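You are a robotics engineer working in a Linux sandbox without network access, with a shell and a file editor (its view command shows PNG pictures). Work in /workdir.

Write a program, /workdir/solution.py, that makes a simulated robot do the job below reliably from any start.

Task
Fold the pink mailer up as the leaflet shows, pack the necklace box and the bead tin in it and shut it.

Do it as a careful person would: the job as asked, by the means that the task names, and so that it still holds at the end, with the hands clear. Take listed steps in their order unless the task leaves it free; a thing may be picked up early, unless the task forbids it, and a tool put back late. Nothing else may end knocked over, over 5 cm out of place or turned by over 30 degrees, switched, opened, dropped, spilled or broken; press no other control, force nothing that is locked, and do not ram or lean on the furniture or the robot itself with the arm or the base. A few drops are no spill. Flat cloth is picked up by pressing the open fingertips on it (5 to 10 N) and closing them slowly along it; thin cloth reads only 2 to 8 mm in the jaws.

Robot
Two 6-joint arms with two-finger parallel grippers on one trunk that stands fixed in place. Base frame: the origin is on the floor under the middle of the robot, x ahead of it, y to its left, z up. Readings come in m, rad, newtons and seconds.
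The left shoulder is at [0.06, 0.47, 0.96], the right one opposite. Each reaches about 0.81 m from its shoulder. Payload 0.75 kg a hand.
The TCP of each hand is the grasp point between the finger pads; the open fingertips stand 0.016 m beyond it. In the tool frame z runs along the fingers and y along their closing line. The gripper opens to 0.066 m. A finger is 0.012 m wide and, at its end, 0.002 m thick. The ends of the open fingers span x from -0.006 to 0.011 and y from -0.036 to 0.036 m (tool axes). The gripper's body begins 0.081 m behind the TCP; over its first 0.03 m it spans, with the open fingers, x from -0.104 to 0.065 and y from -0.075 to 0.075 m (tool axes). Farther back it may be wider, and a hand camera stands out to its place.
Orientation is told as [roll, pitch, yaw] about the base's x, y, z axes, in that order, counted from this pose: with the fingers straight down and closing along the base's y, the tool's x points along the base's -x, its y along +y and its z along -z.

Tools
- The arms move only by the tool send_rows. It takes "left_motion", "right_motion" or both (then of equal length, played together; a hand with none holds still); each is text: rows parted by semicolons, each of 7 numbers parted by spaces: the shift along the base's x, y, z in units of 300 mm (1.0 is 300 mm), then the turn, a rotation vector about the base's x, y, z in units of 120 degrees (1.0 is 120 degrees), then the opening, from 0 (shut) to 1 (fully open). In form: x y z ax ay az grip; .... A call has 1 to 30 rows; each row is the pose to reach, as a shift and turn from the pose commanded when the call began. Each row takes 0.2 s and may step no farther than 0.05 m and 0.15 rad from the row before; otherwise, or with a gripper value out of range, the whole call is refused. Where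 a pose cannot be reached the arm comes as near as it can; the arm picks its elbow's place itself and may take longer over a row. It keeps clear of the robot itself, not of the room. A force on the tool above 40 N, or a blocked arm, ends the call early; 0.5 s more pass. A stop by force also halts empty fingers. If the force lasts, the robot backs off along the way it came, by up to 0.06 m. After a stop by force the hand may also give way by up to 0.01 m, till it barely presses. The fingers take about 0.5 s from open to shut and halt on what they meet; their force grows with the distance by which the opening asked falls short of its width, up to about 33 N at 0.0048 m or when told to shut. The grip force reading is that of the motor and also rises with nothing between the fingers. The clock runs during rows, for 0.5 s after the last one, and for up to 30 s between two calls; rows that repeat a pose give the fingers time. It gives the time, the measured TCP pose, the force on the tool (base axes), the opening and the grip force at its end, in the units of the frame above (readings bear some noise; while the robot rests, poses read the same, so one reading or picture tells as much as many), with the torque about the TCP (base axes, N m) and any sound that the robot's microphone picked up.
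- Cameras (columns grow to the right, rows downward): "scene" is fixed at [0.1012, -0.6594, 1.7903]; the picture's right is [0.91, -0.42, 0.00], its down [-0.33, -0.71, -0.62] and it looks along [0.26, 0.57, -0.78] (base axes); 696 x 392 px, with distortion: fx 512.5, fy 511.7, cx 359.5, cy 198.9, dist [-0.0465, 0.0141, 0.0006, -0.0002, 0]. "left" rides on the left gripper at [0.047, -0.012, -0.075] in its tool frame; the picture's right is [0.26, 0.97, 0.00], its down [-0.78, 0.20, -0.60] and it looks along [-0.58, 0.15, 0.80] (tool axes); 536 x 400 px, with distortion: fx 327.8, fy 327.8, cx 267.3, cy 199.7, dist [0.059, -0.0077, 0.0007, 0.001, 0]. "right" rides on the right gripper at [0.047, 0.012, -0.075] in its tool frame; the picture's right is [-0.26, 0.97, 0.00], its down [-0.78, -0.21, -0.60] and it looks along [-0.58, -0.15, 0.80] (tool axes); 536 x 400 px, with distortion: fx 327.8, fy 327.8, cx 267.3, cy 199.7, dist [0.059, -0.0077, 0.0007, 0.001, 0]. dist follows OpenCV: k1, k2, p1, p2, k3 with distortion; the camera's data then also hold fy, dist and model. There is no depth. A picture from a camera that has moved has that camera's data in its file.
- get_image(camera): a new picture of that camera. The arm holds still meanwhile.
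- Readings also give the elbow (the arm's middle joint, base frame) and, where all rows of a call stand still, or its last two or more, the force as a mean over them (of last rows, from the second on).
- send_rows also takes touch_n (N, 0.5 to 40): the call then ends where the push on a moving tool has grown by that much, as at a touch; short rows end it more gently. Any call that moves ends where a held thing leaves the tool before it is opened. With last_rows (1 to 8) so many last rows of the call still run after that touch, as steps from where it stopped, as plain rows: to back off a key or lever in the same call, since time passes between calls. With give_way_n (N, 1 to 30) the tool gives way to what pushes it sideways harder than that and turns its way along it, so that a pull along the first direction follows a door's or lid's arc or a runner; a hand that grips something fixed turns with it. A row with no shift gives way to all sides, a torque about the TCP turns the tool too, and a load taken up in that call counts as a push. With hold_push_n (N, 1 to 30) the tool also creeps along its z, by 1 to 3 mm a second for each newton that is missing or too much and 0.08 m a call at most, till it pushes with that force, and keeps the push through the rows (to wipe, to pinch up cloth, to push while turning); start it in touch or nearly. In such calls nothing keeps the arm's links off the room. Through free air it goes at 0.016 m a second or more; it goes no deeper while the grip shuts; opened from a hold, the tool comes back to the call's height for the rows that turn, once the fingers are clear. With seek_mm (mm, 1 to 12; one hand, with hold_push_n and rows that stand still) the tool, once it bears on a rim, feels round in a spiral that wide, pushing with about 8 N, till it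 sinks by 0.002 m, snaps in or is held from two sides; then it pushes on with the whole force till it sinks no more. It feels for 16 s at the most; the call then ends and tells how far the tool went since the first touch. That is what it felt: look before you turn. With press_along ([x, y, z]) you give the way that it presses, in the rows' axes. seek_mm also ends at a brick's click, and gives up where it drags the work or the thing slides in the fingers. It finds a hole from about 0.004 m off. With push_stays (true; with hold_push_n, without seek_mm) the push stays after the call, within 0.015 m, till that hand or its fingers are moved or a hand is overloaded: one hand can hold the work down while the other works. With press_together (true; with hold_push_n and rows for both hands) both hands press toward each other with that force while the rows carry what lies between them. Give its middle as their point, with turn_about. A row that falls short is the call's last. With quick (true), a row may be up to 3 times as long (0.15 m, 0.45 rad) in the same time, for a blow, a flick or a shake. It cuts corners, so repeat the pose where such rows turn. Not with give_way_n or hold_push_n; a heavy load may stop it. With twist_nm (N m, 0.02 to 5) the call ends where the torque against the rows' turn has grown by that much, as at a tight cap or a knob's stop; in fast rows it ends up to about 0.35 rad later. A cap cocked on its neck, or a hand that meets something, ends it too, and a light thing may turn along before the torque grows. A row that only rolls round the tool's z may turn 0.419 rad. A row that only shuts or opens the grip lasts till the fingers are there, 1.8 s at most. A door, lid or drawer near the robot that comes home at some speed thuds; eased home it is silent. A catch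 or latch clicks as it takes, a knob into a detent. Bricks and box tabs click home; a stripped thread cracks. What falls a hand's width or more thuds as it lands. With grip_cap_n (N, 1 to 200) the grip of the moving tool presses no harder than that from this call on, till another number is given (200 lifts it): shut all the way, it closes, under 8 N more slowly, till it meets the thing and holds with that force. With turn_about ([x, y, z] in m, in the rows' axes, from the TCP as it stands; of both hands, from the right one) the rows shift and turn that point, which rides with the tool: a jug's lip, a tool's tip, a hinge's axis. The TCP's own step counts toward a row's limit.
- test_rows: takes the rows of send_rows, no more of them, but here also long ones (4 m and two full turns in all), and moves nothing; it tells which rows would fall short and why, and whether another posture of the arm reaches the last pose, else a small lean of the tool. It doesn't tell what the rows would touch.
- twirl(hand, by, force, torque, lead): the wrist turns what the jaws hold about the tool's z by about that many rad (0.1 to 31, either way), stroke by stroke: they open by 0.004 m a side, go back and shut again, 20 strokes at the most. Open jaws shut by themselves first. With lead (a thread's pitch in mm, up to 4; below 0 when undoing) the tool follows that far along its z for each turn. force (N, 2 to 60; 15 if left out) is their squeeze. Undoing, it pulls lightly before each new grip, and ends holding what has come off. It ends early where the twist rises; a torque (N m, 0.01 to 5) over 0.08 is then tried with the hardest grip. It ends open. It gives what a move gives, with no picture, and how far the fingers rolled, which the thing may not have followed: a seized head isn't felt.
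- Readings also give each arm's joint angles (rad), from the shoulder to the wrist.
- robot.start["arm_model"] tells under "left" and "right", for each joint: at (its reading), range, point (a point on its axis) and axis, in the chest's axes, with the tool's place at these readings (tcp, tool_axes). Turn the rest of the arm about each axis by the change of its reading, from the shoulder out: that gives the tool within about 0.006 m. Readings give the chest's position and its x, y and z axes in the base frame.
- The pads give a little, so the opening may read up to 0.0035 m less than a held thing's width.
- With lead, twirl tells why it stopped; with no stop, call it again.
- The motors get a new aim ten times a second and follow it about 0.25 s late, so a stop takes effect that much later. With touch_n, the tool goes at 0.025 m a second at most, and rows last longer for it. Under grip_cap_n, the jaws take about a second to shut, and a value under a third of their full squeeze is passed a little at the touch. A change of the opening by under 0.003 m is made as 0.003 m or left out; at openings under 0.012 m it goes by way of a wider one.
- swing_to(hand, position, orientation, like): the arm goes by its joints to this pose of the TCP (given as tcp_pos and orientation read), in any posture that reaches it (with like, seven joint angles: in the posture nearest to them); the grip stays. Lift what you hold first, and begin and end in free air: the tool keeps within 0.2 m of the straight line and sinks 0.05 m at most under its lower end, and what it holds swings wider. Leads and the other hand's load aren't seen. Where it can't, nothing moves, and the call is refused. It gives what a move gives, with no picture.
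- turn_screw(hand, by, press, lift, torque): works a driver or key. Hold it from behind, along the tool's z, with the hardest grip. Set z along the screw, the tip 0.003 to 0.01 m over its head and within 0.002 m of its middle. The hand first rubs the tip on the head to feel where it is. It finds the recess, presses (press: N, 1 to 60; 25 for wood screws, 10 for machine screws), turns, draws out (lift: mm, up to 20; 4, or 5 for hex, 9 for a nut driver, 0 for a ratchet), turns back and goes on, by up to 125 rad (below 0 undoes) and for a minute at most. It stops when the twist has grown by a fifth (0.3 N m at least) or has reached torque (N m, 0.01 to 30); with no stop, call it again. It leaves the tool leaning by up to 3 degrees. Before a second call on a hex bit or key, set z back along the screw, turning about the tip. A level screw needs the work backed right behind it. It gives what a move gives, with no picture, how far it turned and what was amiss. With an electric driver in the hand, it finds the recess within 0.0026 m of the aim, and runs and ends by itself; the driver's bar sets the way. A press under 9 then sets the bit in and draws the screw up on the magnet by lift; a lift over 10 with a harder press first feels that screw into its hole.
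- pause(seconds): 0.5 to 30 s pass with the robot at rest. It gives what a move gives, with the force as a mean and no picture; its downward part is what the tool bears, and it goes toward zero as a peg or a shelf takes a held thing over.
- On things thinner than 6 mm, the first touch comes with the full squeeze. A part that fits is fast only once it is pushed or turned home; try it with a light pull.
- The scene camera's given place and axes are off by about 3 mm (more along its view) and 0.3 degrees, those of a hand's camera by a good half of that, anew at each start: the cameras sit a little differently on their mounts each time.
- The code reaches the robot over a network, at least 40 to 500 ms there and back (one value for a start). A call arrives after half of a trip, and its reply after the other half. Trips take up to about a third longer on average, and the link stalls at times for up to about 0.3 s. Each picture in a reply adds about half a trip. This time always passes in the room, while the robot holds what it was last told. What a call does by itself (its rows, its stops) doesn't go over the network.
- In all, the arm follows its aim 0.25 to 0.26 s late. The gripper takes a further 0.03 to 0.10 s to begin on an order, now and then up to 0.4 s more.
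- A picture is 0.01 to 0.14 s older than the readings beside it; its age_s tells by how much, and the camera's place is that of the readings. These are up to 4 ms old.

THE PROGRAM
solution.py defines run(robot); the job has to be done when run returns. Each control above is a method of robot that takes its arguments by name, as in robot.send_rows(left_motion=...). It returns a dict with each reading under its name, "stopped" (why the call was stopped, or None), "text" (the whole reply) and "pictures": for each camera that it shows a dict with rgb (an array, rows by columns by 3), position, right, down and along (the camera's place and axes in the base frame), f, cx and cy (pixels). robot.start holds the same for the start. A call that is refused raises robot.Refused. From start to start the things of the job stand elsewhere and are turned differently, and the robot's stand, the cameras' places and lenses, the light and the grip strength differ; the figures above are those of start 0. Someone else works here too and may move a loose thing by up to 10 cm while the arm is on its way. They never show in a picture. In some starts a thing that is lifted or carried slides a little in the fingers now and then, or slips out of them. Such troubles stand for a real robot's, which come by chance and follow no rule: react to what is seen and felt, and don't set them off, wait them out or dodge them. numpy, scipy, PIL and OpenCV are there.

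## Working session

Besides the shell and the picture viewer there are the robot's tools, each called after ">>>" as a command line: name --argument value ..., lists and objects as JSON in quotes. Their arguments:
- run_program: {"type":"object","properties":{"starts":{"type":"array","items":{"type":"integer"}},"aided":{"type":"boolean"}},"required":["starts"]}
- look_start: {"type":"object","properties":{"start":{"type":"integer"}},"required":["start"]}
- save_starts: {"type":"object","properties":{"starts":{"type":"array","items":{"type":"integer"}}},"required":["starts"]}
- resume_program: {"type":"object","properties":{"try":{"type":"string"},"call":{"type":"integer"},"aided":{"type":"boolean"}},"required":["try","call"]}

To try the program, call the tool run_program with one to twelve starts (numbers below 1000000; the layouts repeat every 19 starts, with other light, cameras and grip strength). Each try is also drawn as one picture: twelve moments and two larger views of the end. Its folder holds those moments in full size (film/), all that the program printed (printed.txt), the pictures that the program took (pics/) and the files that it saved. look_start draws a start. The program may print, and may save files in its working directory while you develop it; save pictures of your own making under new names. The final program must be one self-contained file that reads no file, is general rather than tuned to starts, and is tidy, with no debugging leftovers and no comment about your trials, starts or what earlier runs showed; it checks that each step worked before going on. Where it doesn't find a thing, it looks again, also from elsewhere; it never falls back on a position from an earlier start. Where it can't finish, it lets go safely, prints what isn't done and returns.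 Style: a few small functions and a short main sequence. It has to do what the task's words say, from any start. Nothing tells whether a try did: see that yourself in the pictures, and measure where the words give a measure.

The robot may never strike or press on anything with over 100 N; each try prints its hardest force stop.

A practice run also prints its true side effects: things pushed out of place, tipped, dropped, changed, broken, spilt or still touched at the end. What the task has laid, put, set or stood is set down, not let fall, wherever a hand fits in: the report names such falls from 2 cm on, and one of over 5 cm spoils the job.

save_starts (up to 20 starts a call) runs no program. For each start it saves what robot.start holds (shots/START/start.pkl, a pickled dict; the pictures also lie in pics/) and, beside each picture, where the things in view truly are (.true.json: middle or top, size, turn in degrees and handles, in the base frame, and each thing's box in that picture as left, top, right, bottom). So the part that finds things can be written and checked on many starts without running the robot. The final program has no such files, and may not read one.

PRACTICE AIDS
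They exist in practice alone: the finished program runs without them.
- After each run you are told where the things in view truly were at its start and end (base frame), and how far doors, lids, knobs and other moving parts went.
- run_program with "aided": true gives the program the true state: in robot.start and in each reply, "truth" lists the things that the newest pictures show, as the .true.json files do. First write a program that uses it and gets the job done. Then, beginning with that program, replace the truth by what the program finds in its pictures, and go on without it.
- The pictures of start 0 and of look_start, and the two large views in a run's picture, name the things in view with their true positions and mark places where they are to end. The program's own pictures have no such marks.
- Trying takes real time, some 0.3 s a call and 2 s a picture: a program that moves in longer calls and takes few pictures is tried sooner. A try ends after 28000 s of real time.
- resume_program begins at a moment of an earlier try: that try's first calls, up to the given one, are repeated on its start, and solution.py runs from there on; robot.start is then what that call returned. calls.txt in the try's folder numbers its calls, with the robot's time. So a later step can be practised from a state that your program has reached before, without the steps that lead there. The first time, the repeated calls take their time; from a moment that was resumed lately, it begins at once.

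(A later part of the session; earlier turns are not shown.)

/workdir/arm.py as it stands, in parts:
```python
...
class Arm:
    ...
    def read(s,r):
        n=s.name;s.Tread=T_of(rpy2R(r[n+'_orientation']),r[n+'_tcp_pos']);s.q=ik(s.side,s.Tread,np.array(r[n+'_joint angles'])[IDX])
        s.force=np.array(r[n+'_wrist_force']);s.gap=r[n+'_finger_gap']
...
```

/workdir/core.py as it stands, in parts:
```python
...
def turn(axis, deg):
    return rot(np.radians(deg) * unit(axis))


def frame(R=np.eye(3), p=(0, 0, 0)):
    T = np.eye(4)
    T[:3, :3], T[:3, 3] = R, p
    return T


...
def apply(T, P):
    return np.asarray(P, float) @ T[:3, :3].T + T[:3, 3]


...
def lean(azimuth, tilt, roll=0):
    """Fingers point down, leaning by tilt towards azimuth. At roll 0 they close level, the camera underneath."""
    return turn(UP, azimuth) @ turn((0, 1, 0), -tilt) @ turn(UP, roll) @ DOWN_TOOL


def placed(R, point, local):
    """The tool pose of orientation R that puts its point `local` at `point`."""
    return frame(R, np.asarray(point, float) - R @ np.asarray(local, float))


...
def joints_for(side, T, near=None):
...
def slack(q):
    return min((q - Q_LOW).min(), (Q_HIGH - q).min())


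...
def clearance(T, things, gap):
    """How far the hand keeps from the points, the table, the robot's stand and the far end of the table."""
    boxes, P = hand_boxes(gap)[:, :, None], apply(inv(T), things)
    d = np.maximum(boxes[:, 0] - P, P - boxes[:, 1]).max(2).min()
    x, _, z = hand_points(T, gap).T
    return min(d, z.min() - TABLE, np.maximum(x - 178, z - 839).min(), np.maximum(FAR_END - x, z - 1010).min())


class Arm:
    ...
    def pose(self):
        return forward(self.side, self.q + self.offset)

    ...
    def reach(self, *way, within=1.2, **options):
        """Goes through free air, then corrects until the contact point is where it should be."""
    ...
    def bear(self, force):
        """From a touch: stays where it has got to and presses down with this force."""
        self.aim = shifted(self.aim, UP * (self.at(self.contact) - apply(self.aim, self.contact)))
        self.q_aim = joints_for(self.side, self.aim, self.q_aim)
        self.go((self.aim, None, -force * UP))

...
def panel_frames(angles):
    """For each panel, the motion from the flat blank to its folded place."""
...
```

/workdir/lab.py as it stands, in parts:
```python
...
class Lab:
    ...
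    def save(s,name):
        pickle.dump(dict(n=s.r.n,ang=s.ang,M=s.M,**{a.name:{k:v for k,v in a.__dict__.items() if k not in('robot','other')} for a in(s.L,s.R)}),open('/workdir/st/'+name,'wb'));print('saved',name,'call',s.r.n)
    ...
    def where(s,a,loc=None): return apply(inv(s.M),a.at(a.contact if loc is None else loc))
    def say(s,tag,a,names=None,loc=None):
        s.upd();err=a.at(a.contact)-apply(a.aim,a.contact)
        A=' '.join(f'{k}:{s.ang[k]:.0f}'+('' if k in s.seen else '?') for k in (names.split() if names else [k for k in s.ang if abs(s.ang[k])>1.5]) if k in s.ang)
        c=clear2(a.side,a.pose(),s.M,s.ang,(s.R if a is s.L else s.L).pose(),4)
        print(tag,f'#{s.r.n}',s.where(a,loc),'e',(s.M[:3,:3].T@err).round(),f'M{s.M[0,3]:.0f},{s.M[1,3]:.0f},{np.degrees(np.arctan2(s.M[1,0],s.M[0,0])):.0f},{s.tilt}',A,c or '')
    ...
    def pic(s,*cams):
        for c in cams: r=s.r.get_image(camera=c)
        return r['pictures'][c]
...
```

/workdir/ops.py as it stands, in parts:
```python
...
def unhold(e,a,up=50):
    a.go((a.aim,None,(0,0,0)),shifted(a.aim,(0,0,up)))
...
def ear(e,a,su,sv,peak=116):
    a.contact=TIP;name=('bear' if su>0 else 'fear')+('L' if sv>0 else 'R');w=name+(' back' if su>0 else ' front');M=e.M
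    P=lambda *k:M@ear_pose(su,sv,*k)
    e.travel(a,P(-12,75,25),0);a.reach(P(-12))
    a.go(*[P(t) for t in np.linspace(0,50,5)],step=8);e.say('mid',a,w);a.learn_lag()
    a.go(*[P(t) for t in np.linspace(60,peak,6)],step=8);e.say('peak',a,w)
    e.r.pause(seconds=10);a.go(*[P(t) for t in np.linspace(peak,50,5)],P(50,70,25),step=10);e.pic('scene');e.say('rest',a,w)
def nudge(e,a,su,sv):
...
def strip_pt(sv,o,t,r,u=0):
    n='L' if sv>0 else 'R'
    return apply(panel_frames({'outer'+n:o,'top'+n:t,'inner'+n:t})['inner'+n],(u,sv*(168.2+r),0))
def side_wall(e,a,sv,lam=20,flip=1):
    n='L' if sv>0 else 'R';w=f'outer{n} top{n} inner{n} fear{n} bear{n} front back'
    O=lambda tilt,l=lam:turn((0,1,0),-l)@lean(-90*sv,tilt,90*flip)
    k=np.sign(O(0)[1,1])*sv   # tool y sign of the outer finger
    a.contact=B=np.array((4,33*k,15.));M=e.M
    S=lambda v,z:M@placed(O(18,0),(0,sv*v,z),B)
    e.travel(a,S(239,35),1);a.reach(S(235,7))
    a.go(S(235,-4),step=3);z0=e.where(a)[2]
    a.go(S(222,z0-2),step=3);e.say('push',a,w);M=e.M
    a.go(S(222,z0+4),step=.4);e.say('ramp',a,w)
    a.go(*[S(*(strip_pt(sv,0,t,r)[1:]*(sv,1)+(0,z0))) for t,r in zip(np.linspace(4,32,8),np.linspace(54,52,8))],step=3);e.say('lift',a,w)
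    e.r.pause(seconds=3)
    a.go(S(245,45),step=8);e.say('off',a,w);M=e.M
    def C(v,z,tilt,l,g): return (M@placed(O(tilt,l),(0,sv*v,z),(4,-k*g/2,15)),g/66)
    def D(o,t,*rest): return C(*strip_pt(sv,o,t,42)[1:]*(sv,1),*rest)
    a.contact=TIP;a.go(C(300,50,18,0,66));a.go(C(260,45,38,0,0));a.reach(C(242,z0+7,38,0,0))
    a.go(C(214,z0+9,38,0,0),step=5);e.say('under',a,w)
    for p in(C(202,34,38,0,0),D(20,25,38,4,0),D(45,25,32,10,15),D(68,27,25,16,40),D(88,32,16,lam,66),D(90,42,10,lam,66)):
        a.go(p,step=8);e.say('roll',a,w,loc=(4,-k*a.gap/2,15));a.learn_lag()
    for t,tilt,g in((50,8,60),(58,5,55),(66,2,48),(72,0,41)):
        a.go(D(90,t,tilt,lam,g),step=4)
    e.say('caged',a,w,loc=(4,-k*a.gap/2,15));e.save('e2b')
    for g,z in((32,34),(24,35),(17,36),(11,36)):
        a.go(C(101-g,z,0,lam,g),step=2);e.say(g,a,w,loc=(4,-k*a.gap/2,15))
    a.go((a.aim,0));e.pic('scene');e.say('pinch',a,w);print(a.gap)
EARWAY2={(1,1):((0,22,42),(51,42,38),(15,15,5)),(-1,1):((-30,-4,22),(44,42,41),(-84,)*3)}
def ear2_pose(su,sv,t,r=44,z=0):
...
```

>>> resume_program --try "041_start10" --call 246 --aided true

```text
start 10: the program ran to its end; ended at 564 s after 26 calls; force stops 0; side effects: order box right inner is still touched; picture: runs/042_start10/film.png
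truly, at the start (base frame, m): pink mailer middle [0.315, 0.112, 0.741], turned -89.0 degrees; necklace box middle [0.33, -0.316, 0.758], turned 129.0 degrees; pink mailer inside top [0.319, 0.112, 0.743], turned -89.0 degrees; bead tin middle [0.415, -0.257, 0.757], turned -55.0 degrees; pink mailer front wall middle [0.222, 0.11, 0.741], turned to 0.0 degrees (shut 90.0, open 0.0); pink mailer right outer wall middle [0.317, -0.018, 0.741], turned to 0.0 degrees (shut 90.0, open 0.0); pink mailer right front ear middle [0.226, -0.012, 0.741], turned to -0.0 degrees (shut 90.0, open 0.0); pink mailer right wall top middle [0.318, -0.052, 0.741], turned to 0.0 degrees (shut 90.0, open 0.0); pink mailer right inner wall middle [0.319, -0.087, 0.741], turned to 0.0 degrees (shut 90.0, open 0.0); pink mailer back wall middle [0.408, 0.114, 0.741], turned to -0.0 degrees (shut 90.0, open 0.0); pink mailer right back ear middle [0.409, -0.008, 0.741], turned to 0.0 degrees (shut 90.0, open 0.0); blue bead board middle [0.362, -0.294, 0.744], turned 125.0 degrees; pink mailer left front ear middle [0.22, 0.233, 0.741], turned to -0.0 degrees (shut 90.0, open 0.0); pink mailer left outer wall middle [0.312, 0.242, 0.741], turned to 0.0 degrees (shut 90.0, open 0.0); pink mailer left back ear middle [0.404, 0.237, 0.741], turned to 0.0 degrees (shut 90.0, open 0.0); pink mailer left wall top middle [0.311, 0.277, 0.741], turned to 0.0 degrees (shut 90.0, open 0.0)
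truly, at the end (base frame, m): pink mailer middle [0.403, 0.126, 0.742], turned -94.0 degrees; necklace box middle [0.33, -0.316, 0.758], turned 129.0 degrees; pink mailer inside top [0.407, 0.126, 0.743], turned -94.0 degrees; bead tin middle [0.415, -0.257, 0.757], turned -55.0 degrees; pink mailer right inner wall middle [0.39, -0.073, 0.741], turned to 0.2 degrees (shut 90.0, open 0.0); pink mailer right wall top middle [0.392, -0.038, 0.742], turned to 0.2 degrees (shut 90.0, open 0.0); pink mailer left wall top middle [0.408, 0.221, 0.805], turned to 86.7 degrees (shut 90.0, open 0.0); pink mailer left lid wing middle [0.475, 0.233, 0.865], turned to 0.0 degrees (shut 90.0, open 0.0); pink mailer right outer wall middle [0.395, -0.004, 0.742], turned to -0.6 degrees (shut 90.0, open 0.0); pink mailer right front ear middle [0.33, 0.008, 0.772], turned to -4.9 degrees (shut 90.0, open 0.0); pink mailer left inner wall middle [0.408, 0.217, 0.774], turned to 92.6 degrees (shut 90.0, open 0.0); pink mailer left outer wall middle [0.409, 0.225, 0.773], turned to 89.5 degrees (shut 90.0, open 0.0); pink mailer left front ear middle [0.373, 0.223, 0.773], turned to 89.5 degrees (shut 90.0, open 0.0); pink mailer left back ear middle [0.443, 0.219, 0.773], turned to 89.5 degrees (shut 90.0, open 0.0); pink mailer lid middle [0.468, 0.122, 0.865], turned to -0.0 degrees (shut 90.0, open 0.0); pink mailer right back ear middle [0.462, 0.0, 0.772], turned to -9.8 degrees (shut 90.0, open 0.0)
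truly, parts that move: pink mailer front wall turns from 90 (shut) to 0 (open) degrees: 0 at the start, 0 to 87.9 on the way, 87.9 at the end; pink mailer right outer wall turns from 90 (shut) to 0 (open) degrees: 0 at the start, -2.7 to 0.8 on the way, -0.6 at the end; pink mailer right front ear turns from 90 (shut) to 0 (open) degrees: -0 at the start, -4.9 to -0 on the way, -4.9 at the end; pink mailer right wall top turns from 90 (shut) to 0 (open) degrees: 0 at the start, -0.1 to 0.6 on the way, 0.2 at the end; pink mailer right inner wall turns from 90 (shut) to 0 (open) degrees: 0 at the start, 0 to 1.4 on the way, 0.2 at the end; pink mailer back wall turns from 90 (shut) to 0 (open) degrees: -0 at the start, -0 to 87.8 on the way, 87.8 at the end; pink mailer right back ear turns from 90 (shut) to 0 (open) degrees: 0 at the start, -9.8 to 0 on the way, -9.8 at the end; pink mailer left front ear turns from 90 (shut) to 0 (open) degrees: -0 at the start, -0 to 90.2 on the way, 89.5 at the end
9.0 11.5
!! 254 ['heard: click, click']
30 #254 [ 1.1 96.5 37.5] e [2. 2. 8.] M404,126,-4,0 outerL:90 topL:80 innerL:100 fearL:90 bearL:90 front:86 back:86 
20 #255 [ 3.3 96.8 30.1] e [ 4.  2. 10.] M404,126,-4,0 outerL:90 topL:80 innerL:100 fearL:90 bearL:90 front:87 back:87 
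10 #256 [ 5.  96.6 21.2] e [ 6.  2. 11.] M404,126,-4,0 outerL:90 topL:80 innerL:100 fearL:90 bearL:90 front:88 back:88 
0 #257 [ 6.8 97.3 11.5] e [ 8.  2. 12.] M404,126,-4,0 outerL:90 topL:80 innerL:100 fearL:90 bearL:90 front:88 back:88 
free #260 [ 1.7 97.4 88.7] e [ 3.  2. -1.] M404,126,-4,0 outerL:90 topL:80 innerL:99 fearL:90 bearL:90 front:88? back:88? 
-3.330434500980573 0.11431308718177702
5 #267 [ 0.  94.7 64.2] e [ 0.  1. -0.] M403,126,-4,0 outerL:90 topL:80 innerL:99 fearL:90 bearL:90 front:88 back:88? 
10 #268 [-0.3 95.  64.3] e [-0.  1.  0.] M403,126,-4,1 outerL:90 topL:80 innerL:99 fearL:90 bearL:90 front:88 back:88? 
15 #269 [-0.3 95.  64.2] e [-0.  1. -0.] M403,126,-4,1 outerL:90 topL:80 innerL:99 fearL:90 bearL:90 front:88 back:88? 
22 #270 [-0.8 95.5 63.7] e [-1.  1. -0.] M403,126,-4,1 outerL:90 topL:86 innerL:94 fearL:90 bearL:90 front:88 back:88? 
free #272 [  0.4  95.4 114.9] e [0. 1. 1.] M403,126,-4,0 outerL:90 topL:87 innerL:93 fearL:90 bearL:90 front:88? back:88?
```

```bash
cd /workdir
python3 - <<'E'
s=open('ops.py').read()
a=s.index("    for g,z in((32,34)");b=s.index("EARWAY2=")
s=s[:a]+'''    a.go(*[C(101-g,z,0,lam,g) for g,z in((38,22),(34,12),(26,10),(18,9),(11,9))],step=3)
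    a.go((a.aim,0));e.pic('scene');e.say('pinch',a,w);print(a.gap)
    seat(e,a,sv,lam,flip)
def seat(e,a,sv,lam,flip,cap=11):
    n='L' if sv>0 else 'R';w=f'outer{n} top{n} inner{n} front back'
    P=lambda z:e.pose((0,sv*95,z),turn((0,1,0),-lam)@lean(-90*sv,0,90*flip))
    a.contact=TIP;a.go((a.aim,.3));a.reach(P(42));a.go((a.aim,0),grip_cap_n=cap);a.go(P(8),step=3);e.say('seat',a,w)
    a.go(P(e.where(a)[2]),grip_cap_n=200)
'''+s[b:]
open('ops.py','w').write(s)
E
cat > solution.py <<'E'
import sys;sys.path.insert(0,'/workdir')
from ops import *
def run(robot):
    e=Lab(robot,'e3');L,R=e.L,e.R
    seat(e,L,1,24,1);L.bear(4);unhold(e,R);e.say('held',L);e.save('f0')
    for su in(-1,1): nudge(e,R,su,-1);ear(e,R,su,-1,125)
    e.save('f1')
    side_wall(e,R,-1,20,1);e.save('f2')
E
```

```text
(no output)
```

>>> resume_program --try "041_start10" --call 246 --aided true

```text
start 10: the program ran to its end; ended at 726 s after 99 calls; force stops 0; side effects: order box left side is still touched; order box left inner is still touched; order box right front ear is still touched; picture: runs/043_start10/film.png
truly, at the start (base frame, m): pink mailer middle [0.315, 0.112, 0.741], turned -89.0 degrees; necklace box middle [0.33, -0.316, 0.758], turned 129.0 degrees; pink mailer inside top [0.319, 0.112, 0.743], turned -89.0 degrees; bead tin middle [0.415, -0.257, 0.757], turned -55.0 degrees; pink mailer front wall middle [0.222, 0.11, 0.741], turned to 0.0 degrees (shut 90.0, open 0.0); pink mailer right outer wall middle [0.317, -0.018, 0.741], turned to 0.0 degrees (shut 90.0, open 0.0); pink mailer right front ear middle [0.226, -0.012, 0.741], turned to -0.0 degrees (shut 90.0, open 0.0); pink mailer right wall top middle [0.318, -0.052,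 0.741], turned to 0.0 degrees (shut 90.0, open 0.0); pink mailer right inner wall middle [0.319, -0.087, 0.741], turned to 0.0 degrees (shut 90.0, open 0.0); pink mailer back wall middle [0.408, 0.114, 0.741], turned to -0.0 degrees (shut 90.0, open 0.0); pink mailer right back ear middle [0.409, -0.008, 0.741], turned to 0.0 degrees (shut 90.0, open 0.0); blue bead board middle [0.362, -0.294, 0.744], turned 125.0 degrees; pink mailer left front ear middle [0.22, 0.233, 0.741], turned to -0.0 degrees (shut 90.0, open 0.0); pink mailer left outer wall middle [0.312, 0.242, 0.741], turned to 0.0 degrees (shut 90.0, open 0.0); pink mailer left back ear middle [0.404, 0.237, 0.741], turned to 0.0 degrees (shut 90.0, open 0.0); pink mailer left wall top middle [0.311, 0.277, 0.741], turned to 0.0 degrees (shut 90.0, open 0.0)
truly, at the end (base frame, m): pink mailer middle [0.401, 0.129, 0.741], turned -94.0 degrees; necklace box middle [0.33, -0.316, 0.758], turned 129.0 degrees; pink mailer inside top [0.405, 0.128, 0.743], turned -94.0 degrees; bead tin middle [0.415, -0.257, 0.757], turned -55.0 degrees; pink mailer left inner wall middle [0.408, 0.22, 0.775], turned to 99.6 degrees (shut 90.0, open 0.0); pink mailer left outer wall middle [0.408, 0.227, 0.773], turned to 90.0 degrees (shut 90.0, open 0.0); pink mailer left wall top middle [0.408, 0.223, 0.805], turned to 80.8 degrees (shut 90.0, open 0.0); pink mailer left back ear middle [0.443, 0.221, 0.772], turned to 89.6 degrees (shut 90.0, open 0.0); pink mailer left front ear middle [0.374, 0.226, 0.771], turned to 89.6 degrees (shut 90.0, open 0.0); pink mailer right front ear middle [0.35, 0.016, 0.771], turned to 39.7 degrees (shut 90.0, open 0.0); pink mailer right back ear middle [0.431, 0.022, 0.772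], turned to 69.6 degrees (shut 90.0, open 0.0); pink mailer right outer wall middle [0.393, -0.001, 0.742], turned to 0.0 degrees (shut 90.0, open 0.0); pink mailer right wall top middle [0.39, -0.036, 0.742], turned to 3.1 degrees (shut 90.0, open 0.0); pink mailer right inner wall middle [0.388, -0.066, 0.756], turned to 24.6 degrees (shut 90.0, open 0.0); pink mailer front wall middle [0.341, 0.133, 0.773], turned to 90.9 degrees (shut 90.0, open 0.0); pink mailer left lid wing middle [0.474, 0.234, 0.865], turned to 0.0 degrees (shut 90.0, open 0.0)
truly, parts that move: pink mailer front wall turns from 90 (shut) to 0 (open) degrees: 0 at the start, 0 to 91.3 on the way, 90.9 at the end; pink mailer right outer wall turns from 90 (shut) to 0 (open) degrees: 0 at the start, -0.1 to 0.8 on the way, 0 at the end; pink mailer right front ear turns from 90 (shut) to 0 (open) degrees: -0 at the start, -4.9 to 126.6 on the way, 39.7 at the end; pink mailer right wall top turns from 90 (shut) to 0 (open) degrees: 0 at the start, -0.1 to 13.3 on the way, 3.1 at the end; pink mailer right inner wall turns from 90 (shut) to 0 (open) degrees: 0 at the start, 0 to 50.1 on the way, 24.6 at the end; pink mailer back wall turns from 90 (shut) to 0 (open) degrees: -0 at the start, -0 to 88.4 on the way, 88.4 at the end; pink mailer right back ear turns from 90 (shut) to 0 (open) degrees: 0 at the start, -9.8 to 125.7 on the way, 69.6 at the end; pink mailer left front ear turns from 90 (shut) to 0 (open) degrees: -0 at the start, -0 to 89.8 on the way, 89.6 at the end
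] e [ -1. -10.   2.] M399,126,-5,0 outerR:-0 topR:0 innerR:0 fearR:75 bearR:74 front:88? back:88 
ramp #319 [  -2.5 -229.3    2.8] e [ 2. -7. -2.] M400,126,-4,0 outerR:1 topR:0 innerR:0 fearR:75 bearR:74 front:88? back:88 
lift #320 [   1.3 -199.7   55.3] e [ 7. -5.  3.] M402,129,-4,0 outerR:-0 topR:13 innerR:47 fearR:75 bearR:74 front:88? back:88? 
off #322 [  -9.6 -246.6   45.6] e [-3.  2.  1.] M402,129,-4,0 outerR:-0 topR:3 innerR:25 fearR:75 bearR:74? front:88 back:88 
!! 324 ['right hand out of reach, approached as far as the arm can: row 2 (row 2: joint 6 at its end (1 is at the shoulder); short by 0.014 m and 0.0']
!! 325 ['right hand out of reach, approached as far as the arm can: row 1 (row 1: joint 6 at its end (1 is at the shoulder); short by 0.017 m and 0.0']
!! 326 ['right hand out of reach, approached as far as the arm can: row 4 (row 4: joint 6 at its end (1 is at the shoulder); short by 0.004 m and 0.0']
under #326 [  -8.  -294.1   24.9] e [0. 0. 0.] M402,129,-4,0 outerR:-0? topR:3 innerR:25 fearR:75? bearR:74? front:88 back:88 
!! 327 ['right hand out of reach, approached as far as the arm can: row 3 (row 3: joint 6 at its end (1 is at the shoulder); short by 0.006 m and 0.0']
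roll #327 [  -8.2 -280.4   21.9] e [0. 0. 0.] M402,129,-4,0 outerR:-0? topR:3 innerR:25 fearR:75? bearR:74? front:88 back:88 
!! 328 ['right hand out of reach, approached as far as the arm can: row 7 (row 7: joint 6 at its end (1 is at the shoulder); short by 0.006 m and 0.0']
roll #328 [  -6.8 -237.3   35.2] e [0. 0. 0.] M402,129,-4,0 outerR:-0 topR:3 innerR:25 fearR:75 bearR:74? front:88 back:88 
roll #329 [  -0.9 -141.8   90.1] e [-1.  1. -4.] M402,129,-4,0 outerR:-0 topR:3 innerR:25 fearR:75 bearR:74 front:88? back:88? 
roll #330 [  0.9 -98.6 103.6] e [1. 2. 0.] M402,129,-4,0 outerR:-0 topR:3? innerR:25? fearR:75 bearR:74 front:88 back:88 
roll #331 [  0.6 -58.1  93.1] e [1. 3. 2.] M402,129,-4,0 outerR:-0 topR:3? innerR:25? fearR:75 bearR:74 front:88 back:88 
roll #332 [  0.8 -50.4  76.4] e [1. 2. 1.] M402,129,-4,0 outerR:-0 topR:3? innerR:25? fearR:75 bearR:74 front:88 back:88 
caged #336 [  5.7 -65.2  41.5] e [6. 1. 8.] M402,129,-4,0 outerR:0 topR:3 innerR:25? fearR:76 bearR:74 front:90 back:88 
saved e2b call 336
pinch #339 [  9.7 -86.2  38.8] e [10.  9. 30.] M402,129,-4,0 outerR:0 topR:3 innerR:25? fearR:98 bearR:74 front:91 back:88 
0.0
seat #344 [  6.2 -94.3  19.3] e [ 5.  1. 11.] M401,129,-4,0 outerR:0 topR:3 innerR:25 front:91 back:88? 
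saved f2 call 345
```

```bash
cd /workdir; head -22 runs/043_start10/printed.txt | cut -c1-150; cat > t.py <<'E'
from ops import *
def way(sv,lam,flip):
    O=lambda tilt,l=lam:turn((0,1,0),-l)@lean(-90*sv,tilt,90*flip)
    k=np.sign(O(0)[1,1])*sv
    def C(v,z,tilt,l,g): return placed(O(tilt,l),(0,sv*v,z),(4,-k*g/2,15)),g
    def D(o,t,*rest): return C(*strip_pt(sv,o,t,42)[1:]*(sv,1),*rest)
    return [(placed(O(18,0),(0,sv*229,0),(4,33*k,15)),66),C(242,7,38,0,0),C(202,34,38,0,0),D(20,25,38,4,0),D(45,25,32,10,15),D(68,27,25,16,40),D(88,32,16,lam,66),D(90,50,8,lam,60),D(90,72,0,lam,41),C(90,9,0,lam,11),C(90,42,0,lam,11)]
ang=dict(back=88,front=88)
for sv,ms in((-1,((400,130,-4),(360,130,-4),(400,130,-20),(340,180,-20),(340,220,-35),(400,100,15))),(1,((400,130,-4),(400,280,-15),(350,200,-20),(420,200,10)))):
  for m in ms:
    M=frame(turn(UP,m[2]),(m[0],m[1],740));pts=np.vstack([apply(M@panel_frames(ang)[n],PANEL_POINTS[n]) for n in('lid','tuck','wingL','wingR','back','front')])
    for flip,lam in((1,10),(1,24),(-1,24),(-1,30)):
        W=way(sv,lam,flip);print(sv,m,flip,lam,' '.join('%5.2f'%slack(joints_for(sv,M@T)) for T,g in W),'clr',round(min(clearance(M@T,pts,g) for T,g in W[3:-2])))
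E
python3 t.py
```

```text
!! 254 ['heard: click, click']
seat #254 [ 5.  97.4 17.9] e [ 8.  2. 10.] M406,125,-4,0 outerL:90 topL:80 innerL:100 front:88 back:88 
held #257 [ 3.8 97.1 17.3] e [ 1.  3. -1.] M403,126,-4,0 front:88 fearR:-5 back:88 bearR:-10? fearL:90 outerL:90 bearL:90 topL:81 innerL:100 
saved f0 call 257
u 15
down #265 [ -13.3 -130.9    6.3] e [ 2.  1. -1.] M403,126,-4,0 fearR:-5 front:88 
shut #266 [ -21.6 -130.8    6.1] e [-8.  1. -1.] M402,126,-4,0 fearR:39 front:88? 
free #268 [   7.2 -174.5   63.1] e [ 2.  1. -2.] M404,127,-3,0 fearR:17 front:88 
mid #278 [ -31.8 -125.    30.2] e [-2.  2.  1.] M403,127,-3,0 fearR:51 front:88? 
peak #279 [-15.6 -73.5  35.3] e [6. 0. 1.] M403,127,-3,0 fearR:126 front:88 
rest #282 [  -7.7 -145.5   51.6] e [ 2. -2. -3.] M403,127,-3,0 fearR:75 front:88? 
u 18.127789555593182
down #293 [  22.2 -131.9    6.6] e [ 3.  0. -2.] M402,127,-3,0 bearR:-10 back:88? {'d405-wingR': -1}
shut #294 [  34.4 -135.2    7.1] e [ 8. -5. -2.] M399,126,-5,0 bearR:23 back:88? 
free #296 [   5.3 -171.7   67.1] e [0. 1. 0.] M398,126,-5,0 bearR:7 back:88 
mid #304 [  35.8 -130.8   36.4] e [ 5. -4. -3.] M398,126,-5,0 bearR:45 back:88? 
peak #305 [ 21.4 -72.3  40.8] e [-1.  2.  1.] M398,126,-5,0 bearR:125 back:88 
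rest #308 [   9.7 -141.7   66.3] e [-0.  2.  2.] M399,126,-5,0 bearR:74 back:88? 
saved f1 call 308
push #318 [  -0.8 -232.1    0.9] e [ -1. -10.   2.] M399,126,-5,0 outerR:-0 topR:0 innerR:0 fearR:75 bearR:74 front:88? back:88 
ramp #319 [  -2.5 -229.3    2.8] e [ 2. -7. -2.] M400,126,-4,0 outerR:1 topR:0 innerR:0 fearR:75 bearR:74 front:88? back:88 
lift #320 [   1.3 -199.7   55.3] e [ 7. -5.  3.] M402,129,-4,0 outerR:-0 topR:13 innerR:47 fearR:75 bearR:74 front:88? back:88? 
-1 (400, 130, -4) 1 10  0.39  0.30  0.01 -0.16  0.25  0.43  0.39  0.21  0.04  0.06  0.11 clr 16
-1 (400, 130, -4) 1 24  0.39  0.30  0.01 -0.16  0.25  0.43  0.44  0.28  0.14  0.14  0.20 clr 18
-1 (400, 130, -4) -1 24  0.47  0.41  0.41  0.36  0.34  0.44  0.43  0.27  0.13  0.13  0.19 clr 8
-1 (400, 130, -4) -1 30  0.47  0.41  0.41  0.36  0.34  0.44  0.44  0.29  0.15  0.15  0.21 clr 19
-1 (360, 130, -4) 1 10  0.43  0.36  0.13 -0.08  0.25  0.38  0.46  0.30  0.16  0.16  0.22 clr 16
-1 (360, 130, -4) 1 24  0.43  0.36  0.13 -0.08  0.25  0.38  0.49  0.34  0.21  0.20  0.26 clr 18
-1 (360, 130, -4) -1 24  0.47  0.37  0.34  0.29  0.27  0.39  0.49  0.34  0.21  0.20  0.26 clr 8
-1 (360, 130, -4) -1 30  0.47  0.37  0.34  0.29  0.27  0.39  0.50  0.34  0.22  0.21  0.27 clr 19
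-1 (400, 130, -20) 1 10  0.37  0.20  0.10 -0.02  0.21  0.48  0.40  0.20 -0.00  0.04  0.09 clr 16
-1 (400, 130, -20) 1 24  0.37  0.20  0.10 -0.02  0.21  0.48  0.39  0.20  0.01  0.04  0.09 clr 18
-1 (400, 130, -20) -1 24  0.38  0.20  0.11  0.03  0.22  0.49  0.40  0.20  0.02  0.04  0.10 clr 8
-1 (400, 130, -20) -1 30  0.38  0.20  0.11  0.03  0.22  0.49  0.39  0.19  0.01  0.03  0.08 clr 19
-1 (340, 180, -20) 1 10  0.39  0.12 -0.02 -0.02  0.29  0.52  0.31  0.05 -0.16 -0.19 -0.15 clr 16
-1 (340, 180, -20) 1 24  0.39  0.12 -0.02 -0.02  0.29  0.52  0.29  0.02 -0.18 -0.22 -0.17 clr -9
-1 (340, 180, -20) -1 24  0.39  0.13 -0.01 -0.02  0.29  0.52  0.29  0.03 -0.18 -0.22 -0.16 clr 8
-1 (340, 180, -20) -1 30  0.39  0.13 -0.01 -0.02  0.29  0.52  0.27 -0.00 -0.19 -0.23 -0.18 clr 16
-1 (340, 220, -35) 1 10  0.41  0.17  0.17  0.30  0.48  0.28 -0.15 -0.15 -0.16 -0.19 -0.15 clr -6
-1 (340, 220, -35) 1 24  0.41  0.17  0.17  0.30  0.48  0.28 -0.15 -0.15 -0.18 -0.22 -0.17 clr -14
-1 (340, 220, -35) -1 24  0.42  0.16 -0.15  0.22  0.49  0.29 -0.15 -0.15 -0.18 -0.21 -0.17 clr -4
-1 (340, 220, -35) -1 30  0.42  0.16 -0.15  0.22  0.49  0.29 -0.15 -0.16 -0.19 -0.23 -0.18 clr -4
-1 (400, 100, 15) 1 10 -0.06  0.17  0.04  0.01 -0.18 -0.03  0.27  0.27  0.16  0.15  0.21 clr 16
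-1 (400, 100, 15) 1 24 -0.06  0.17  0.04  0.01 -0.18 -0.03  0.40  0.39  0.29  0.27  0.33 clr 18
-1 (400, 100, 15) -1 24  0.33  0.34  0.37  0.45  0.52  0.52  0.48  0.37  0.28  0.26  0.32 clr 8
-1 (400, 100, 15) -1 30  0.33  0.34  0.37  0.45  0.52  0.52  0.36  0.40  0.31  0.28  0.35 clr 19
1 (400, 130, -4) 1 10  0.55  0.58  0.67  0.75  0.59  0.38  0.48  0.50  0.54  0.47  0.55 clr -18
1 (400, 130, -4) 1 24  0.55  0.58  0.67  0.75  0.59  0.38  0.14  0.20  0.31  0.25  0.32 clr 8
1 (400, 130, -4) -1 24  0.06  0.59  0.54  0.52  0.38  0.15  0.06  0.19  0.30  0.24  0.31 clr 18
1 (400, 130, -4) -1 30  0.06  0.59  0.54  0.52  0.38  0.15 -0.03  0.13  0.28  0.24  0.28 clr 12
1 (400, 280, -15) 1 10  0.59  0.38  0.49  0.62  0.79  0.72  0.63  0.49  0.39  0.32  0.42 clr -18
1 (400, 280, -15) 1 24  0.59  0.38  0.49  0.62  0.79  0.72  0.38  0.16  0.01 -0.07  0.04 clr 8
1 (400, 280, -15) -1 24  0.44  0.39  0.51  0.63  0.69  0.68  0.36  0.14 -0.06 -0.12 -0.24 clr 18
1 (400, 280, -15) -1 30  0.44  0.39  0.51  0.63  0.69  0.68  0.30  0.07 -0.02 -0.19 -0.19 clr 12
1 (350, 200, -20) 1 10  0.66  0.47  0.58  0.71  0.84  0.61  0.56  0.44  0.39  0.31  0.41 clr -18
1 (350, 200, -20) 1 24  0.66  0.47  0.58  0.71  0.84  0.61  0.27  0.08  0.05 -0.01  0.06 clr 8
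1 (350, 200, -20) -1 24  0.38  0.49  0.60  0.67  0.65  0.60  0.25  0.06  0.03 -0.01  0.04 clr 18
1 (350, 200, -20) -1 30  0.38  0.49  0.60  0.67  0.65  0.60  0.18 -0.04  0.06  0.12  0.03 clr 12
1 (420, 200, 10) 1 10  0.44  0.67  0.70  0.67  0.51  0.29  0.39  0.43  0.49  0.40  0.50 clr -18
1 (420, 200, 10) 1 24  0.44  0.67  0.70  0.67  0.51  0.29  0.08  0.20  0.32  0.26  0.33 clr 8
1 (420, 200, 10) -1 24  0.11  0.68  0.66  0.62  0.44  0.14  0.06  0.19  0.32  0.26  0.32 clr 18
1 (420, 200, 10) -1 30  0.11  0.68  0.66  0.62  0.44  0.14  0.01  0.19  0.33  0.30  0.33 clr 12
```

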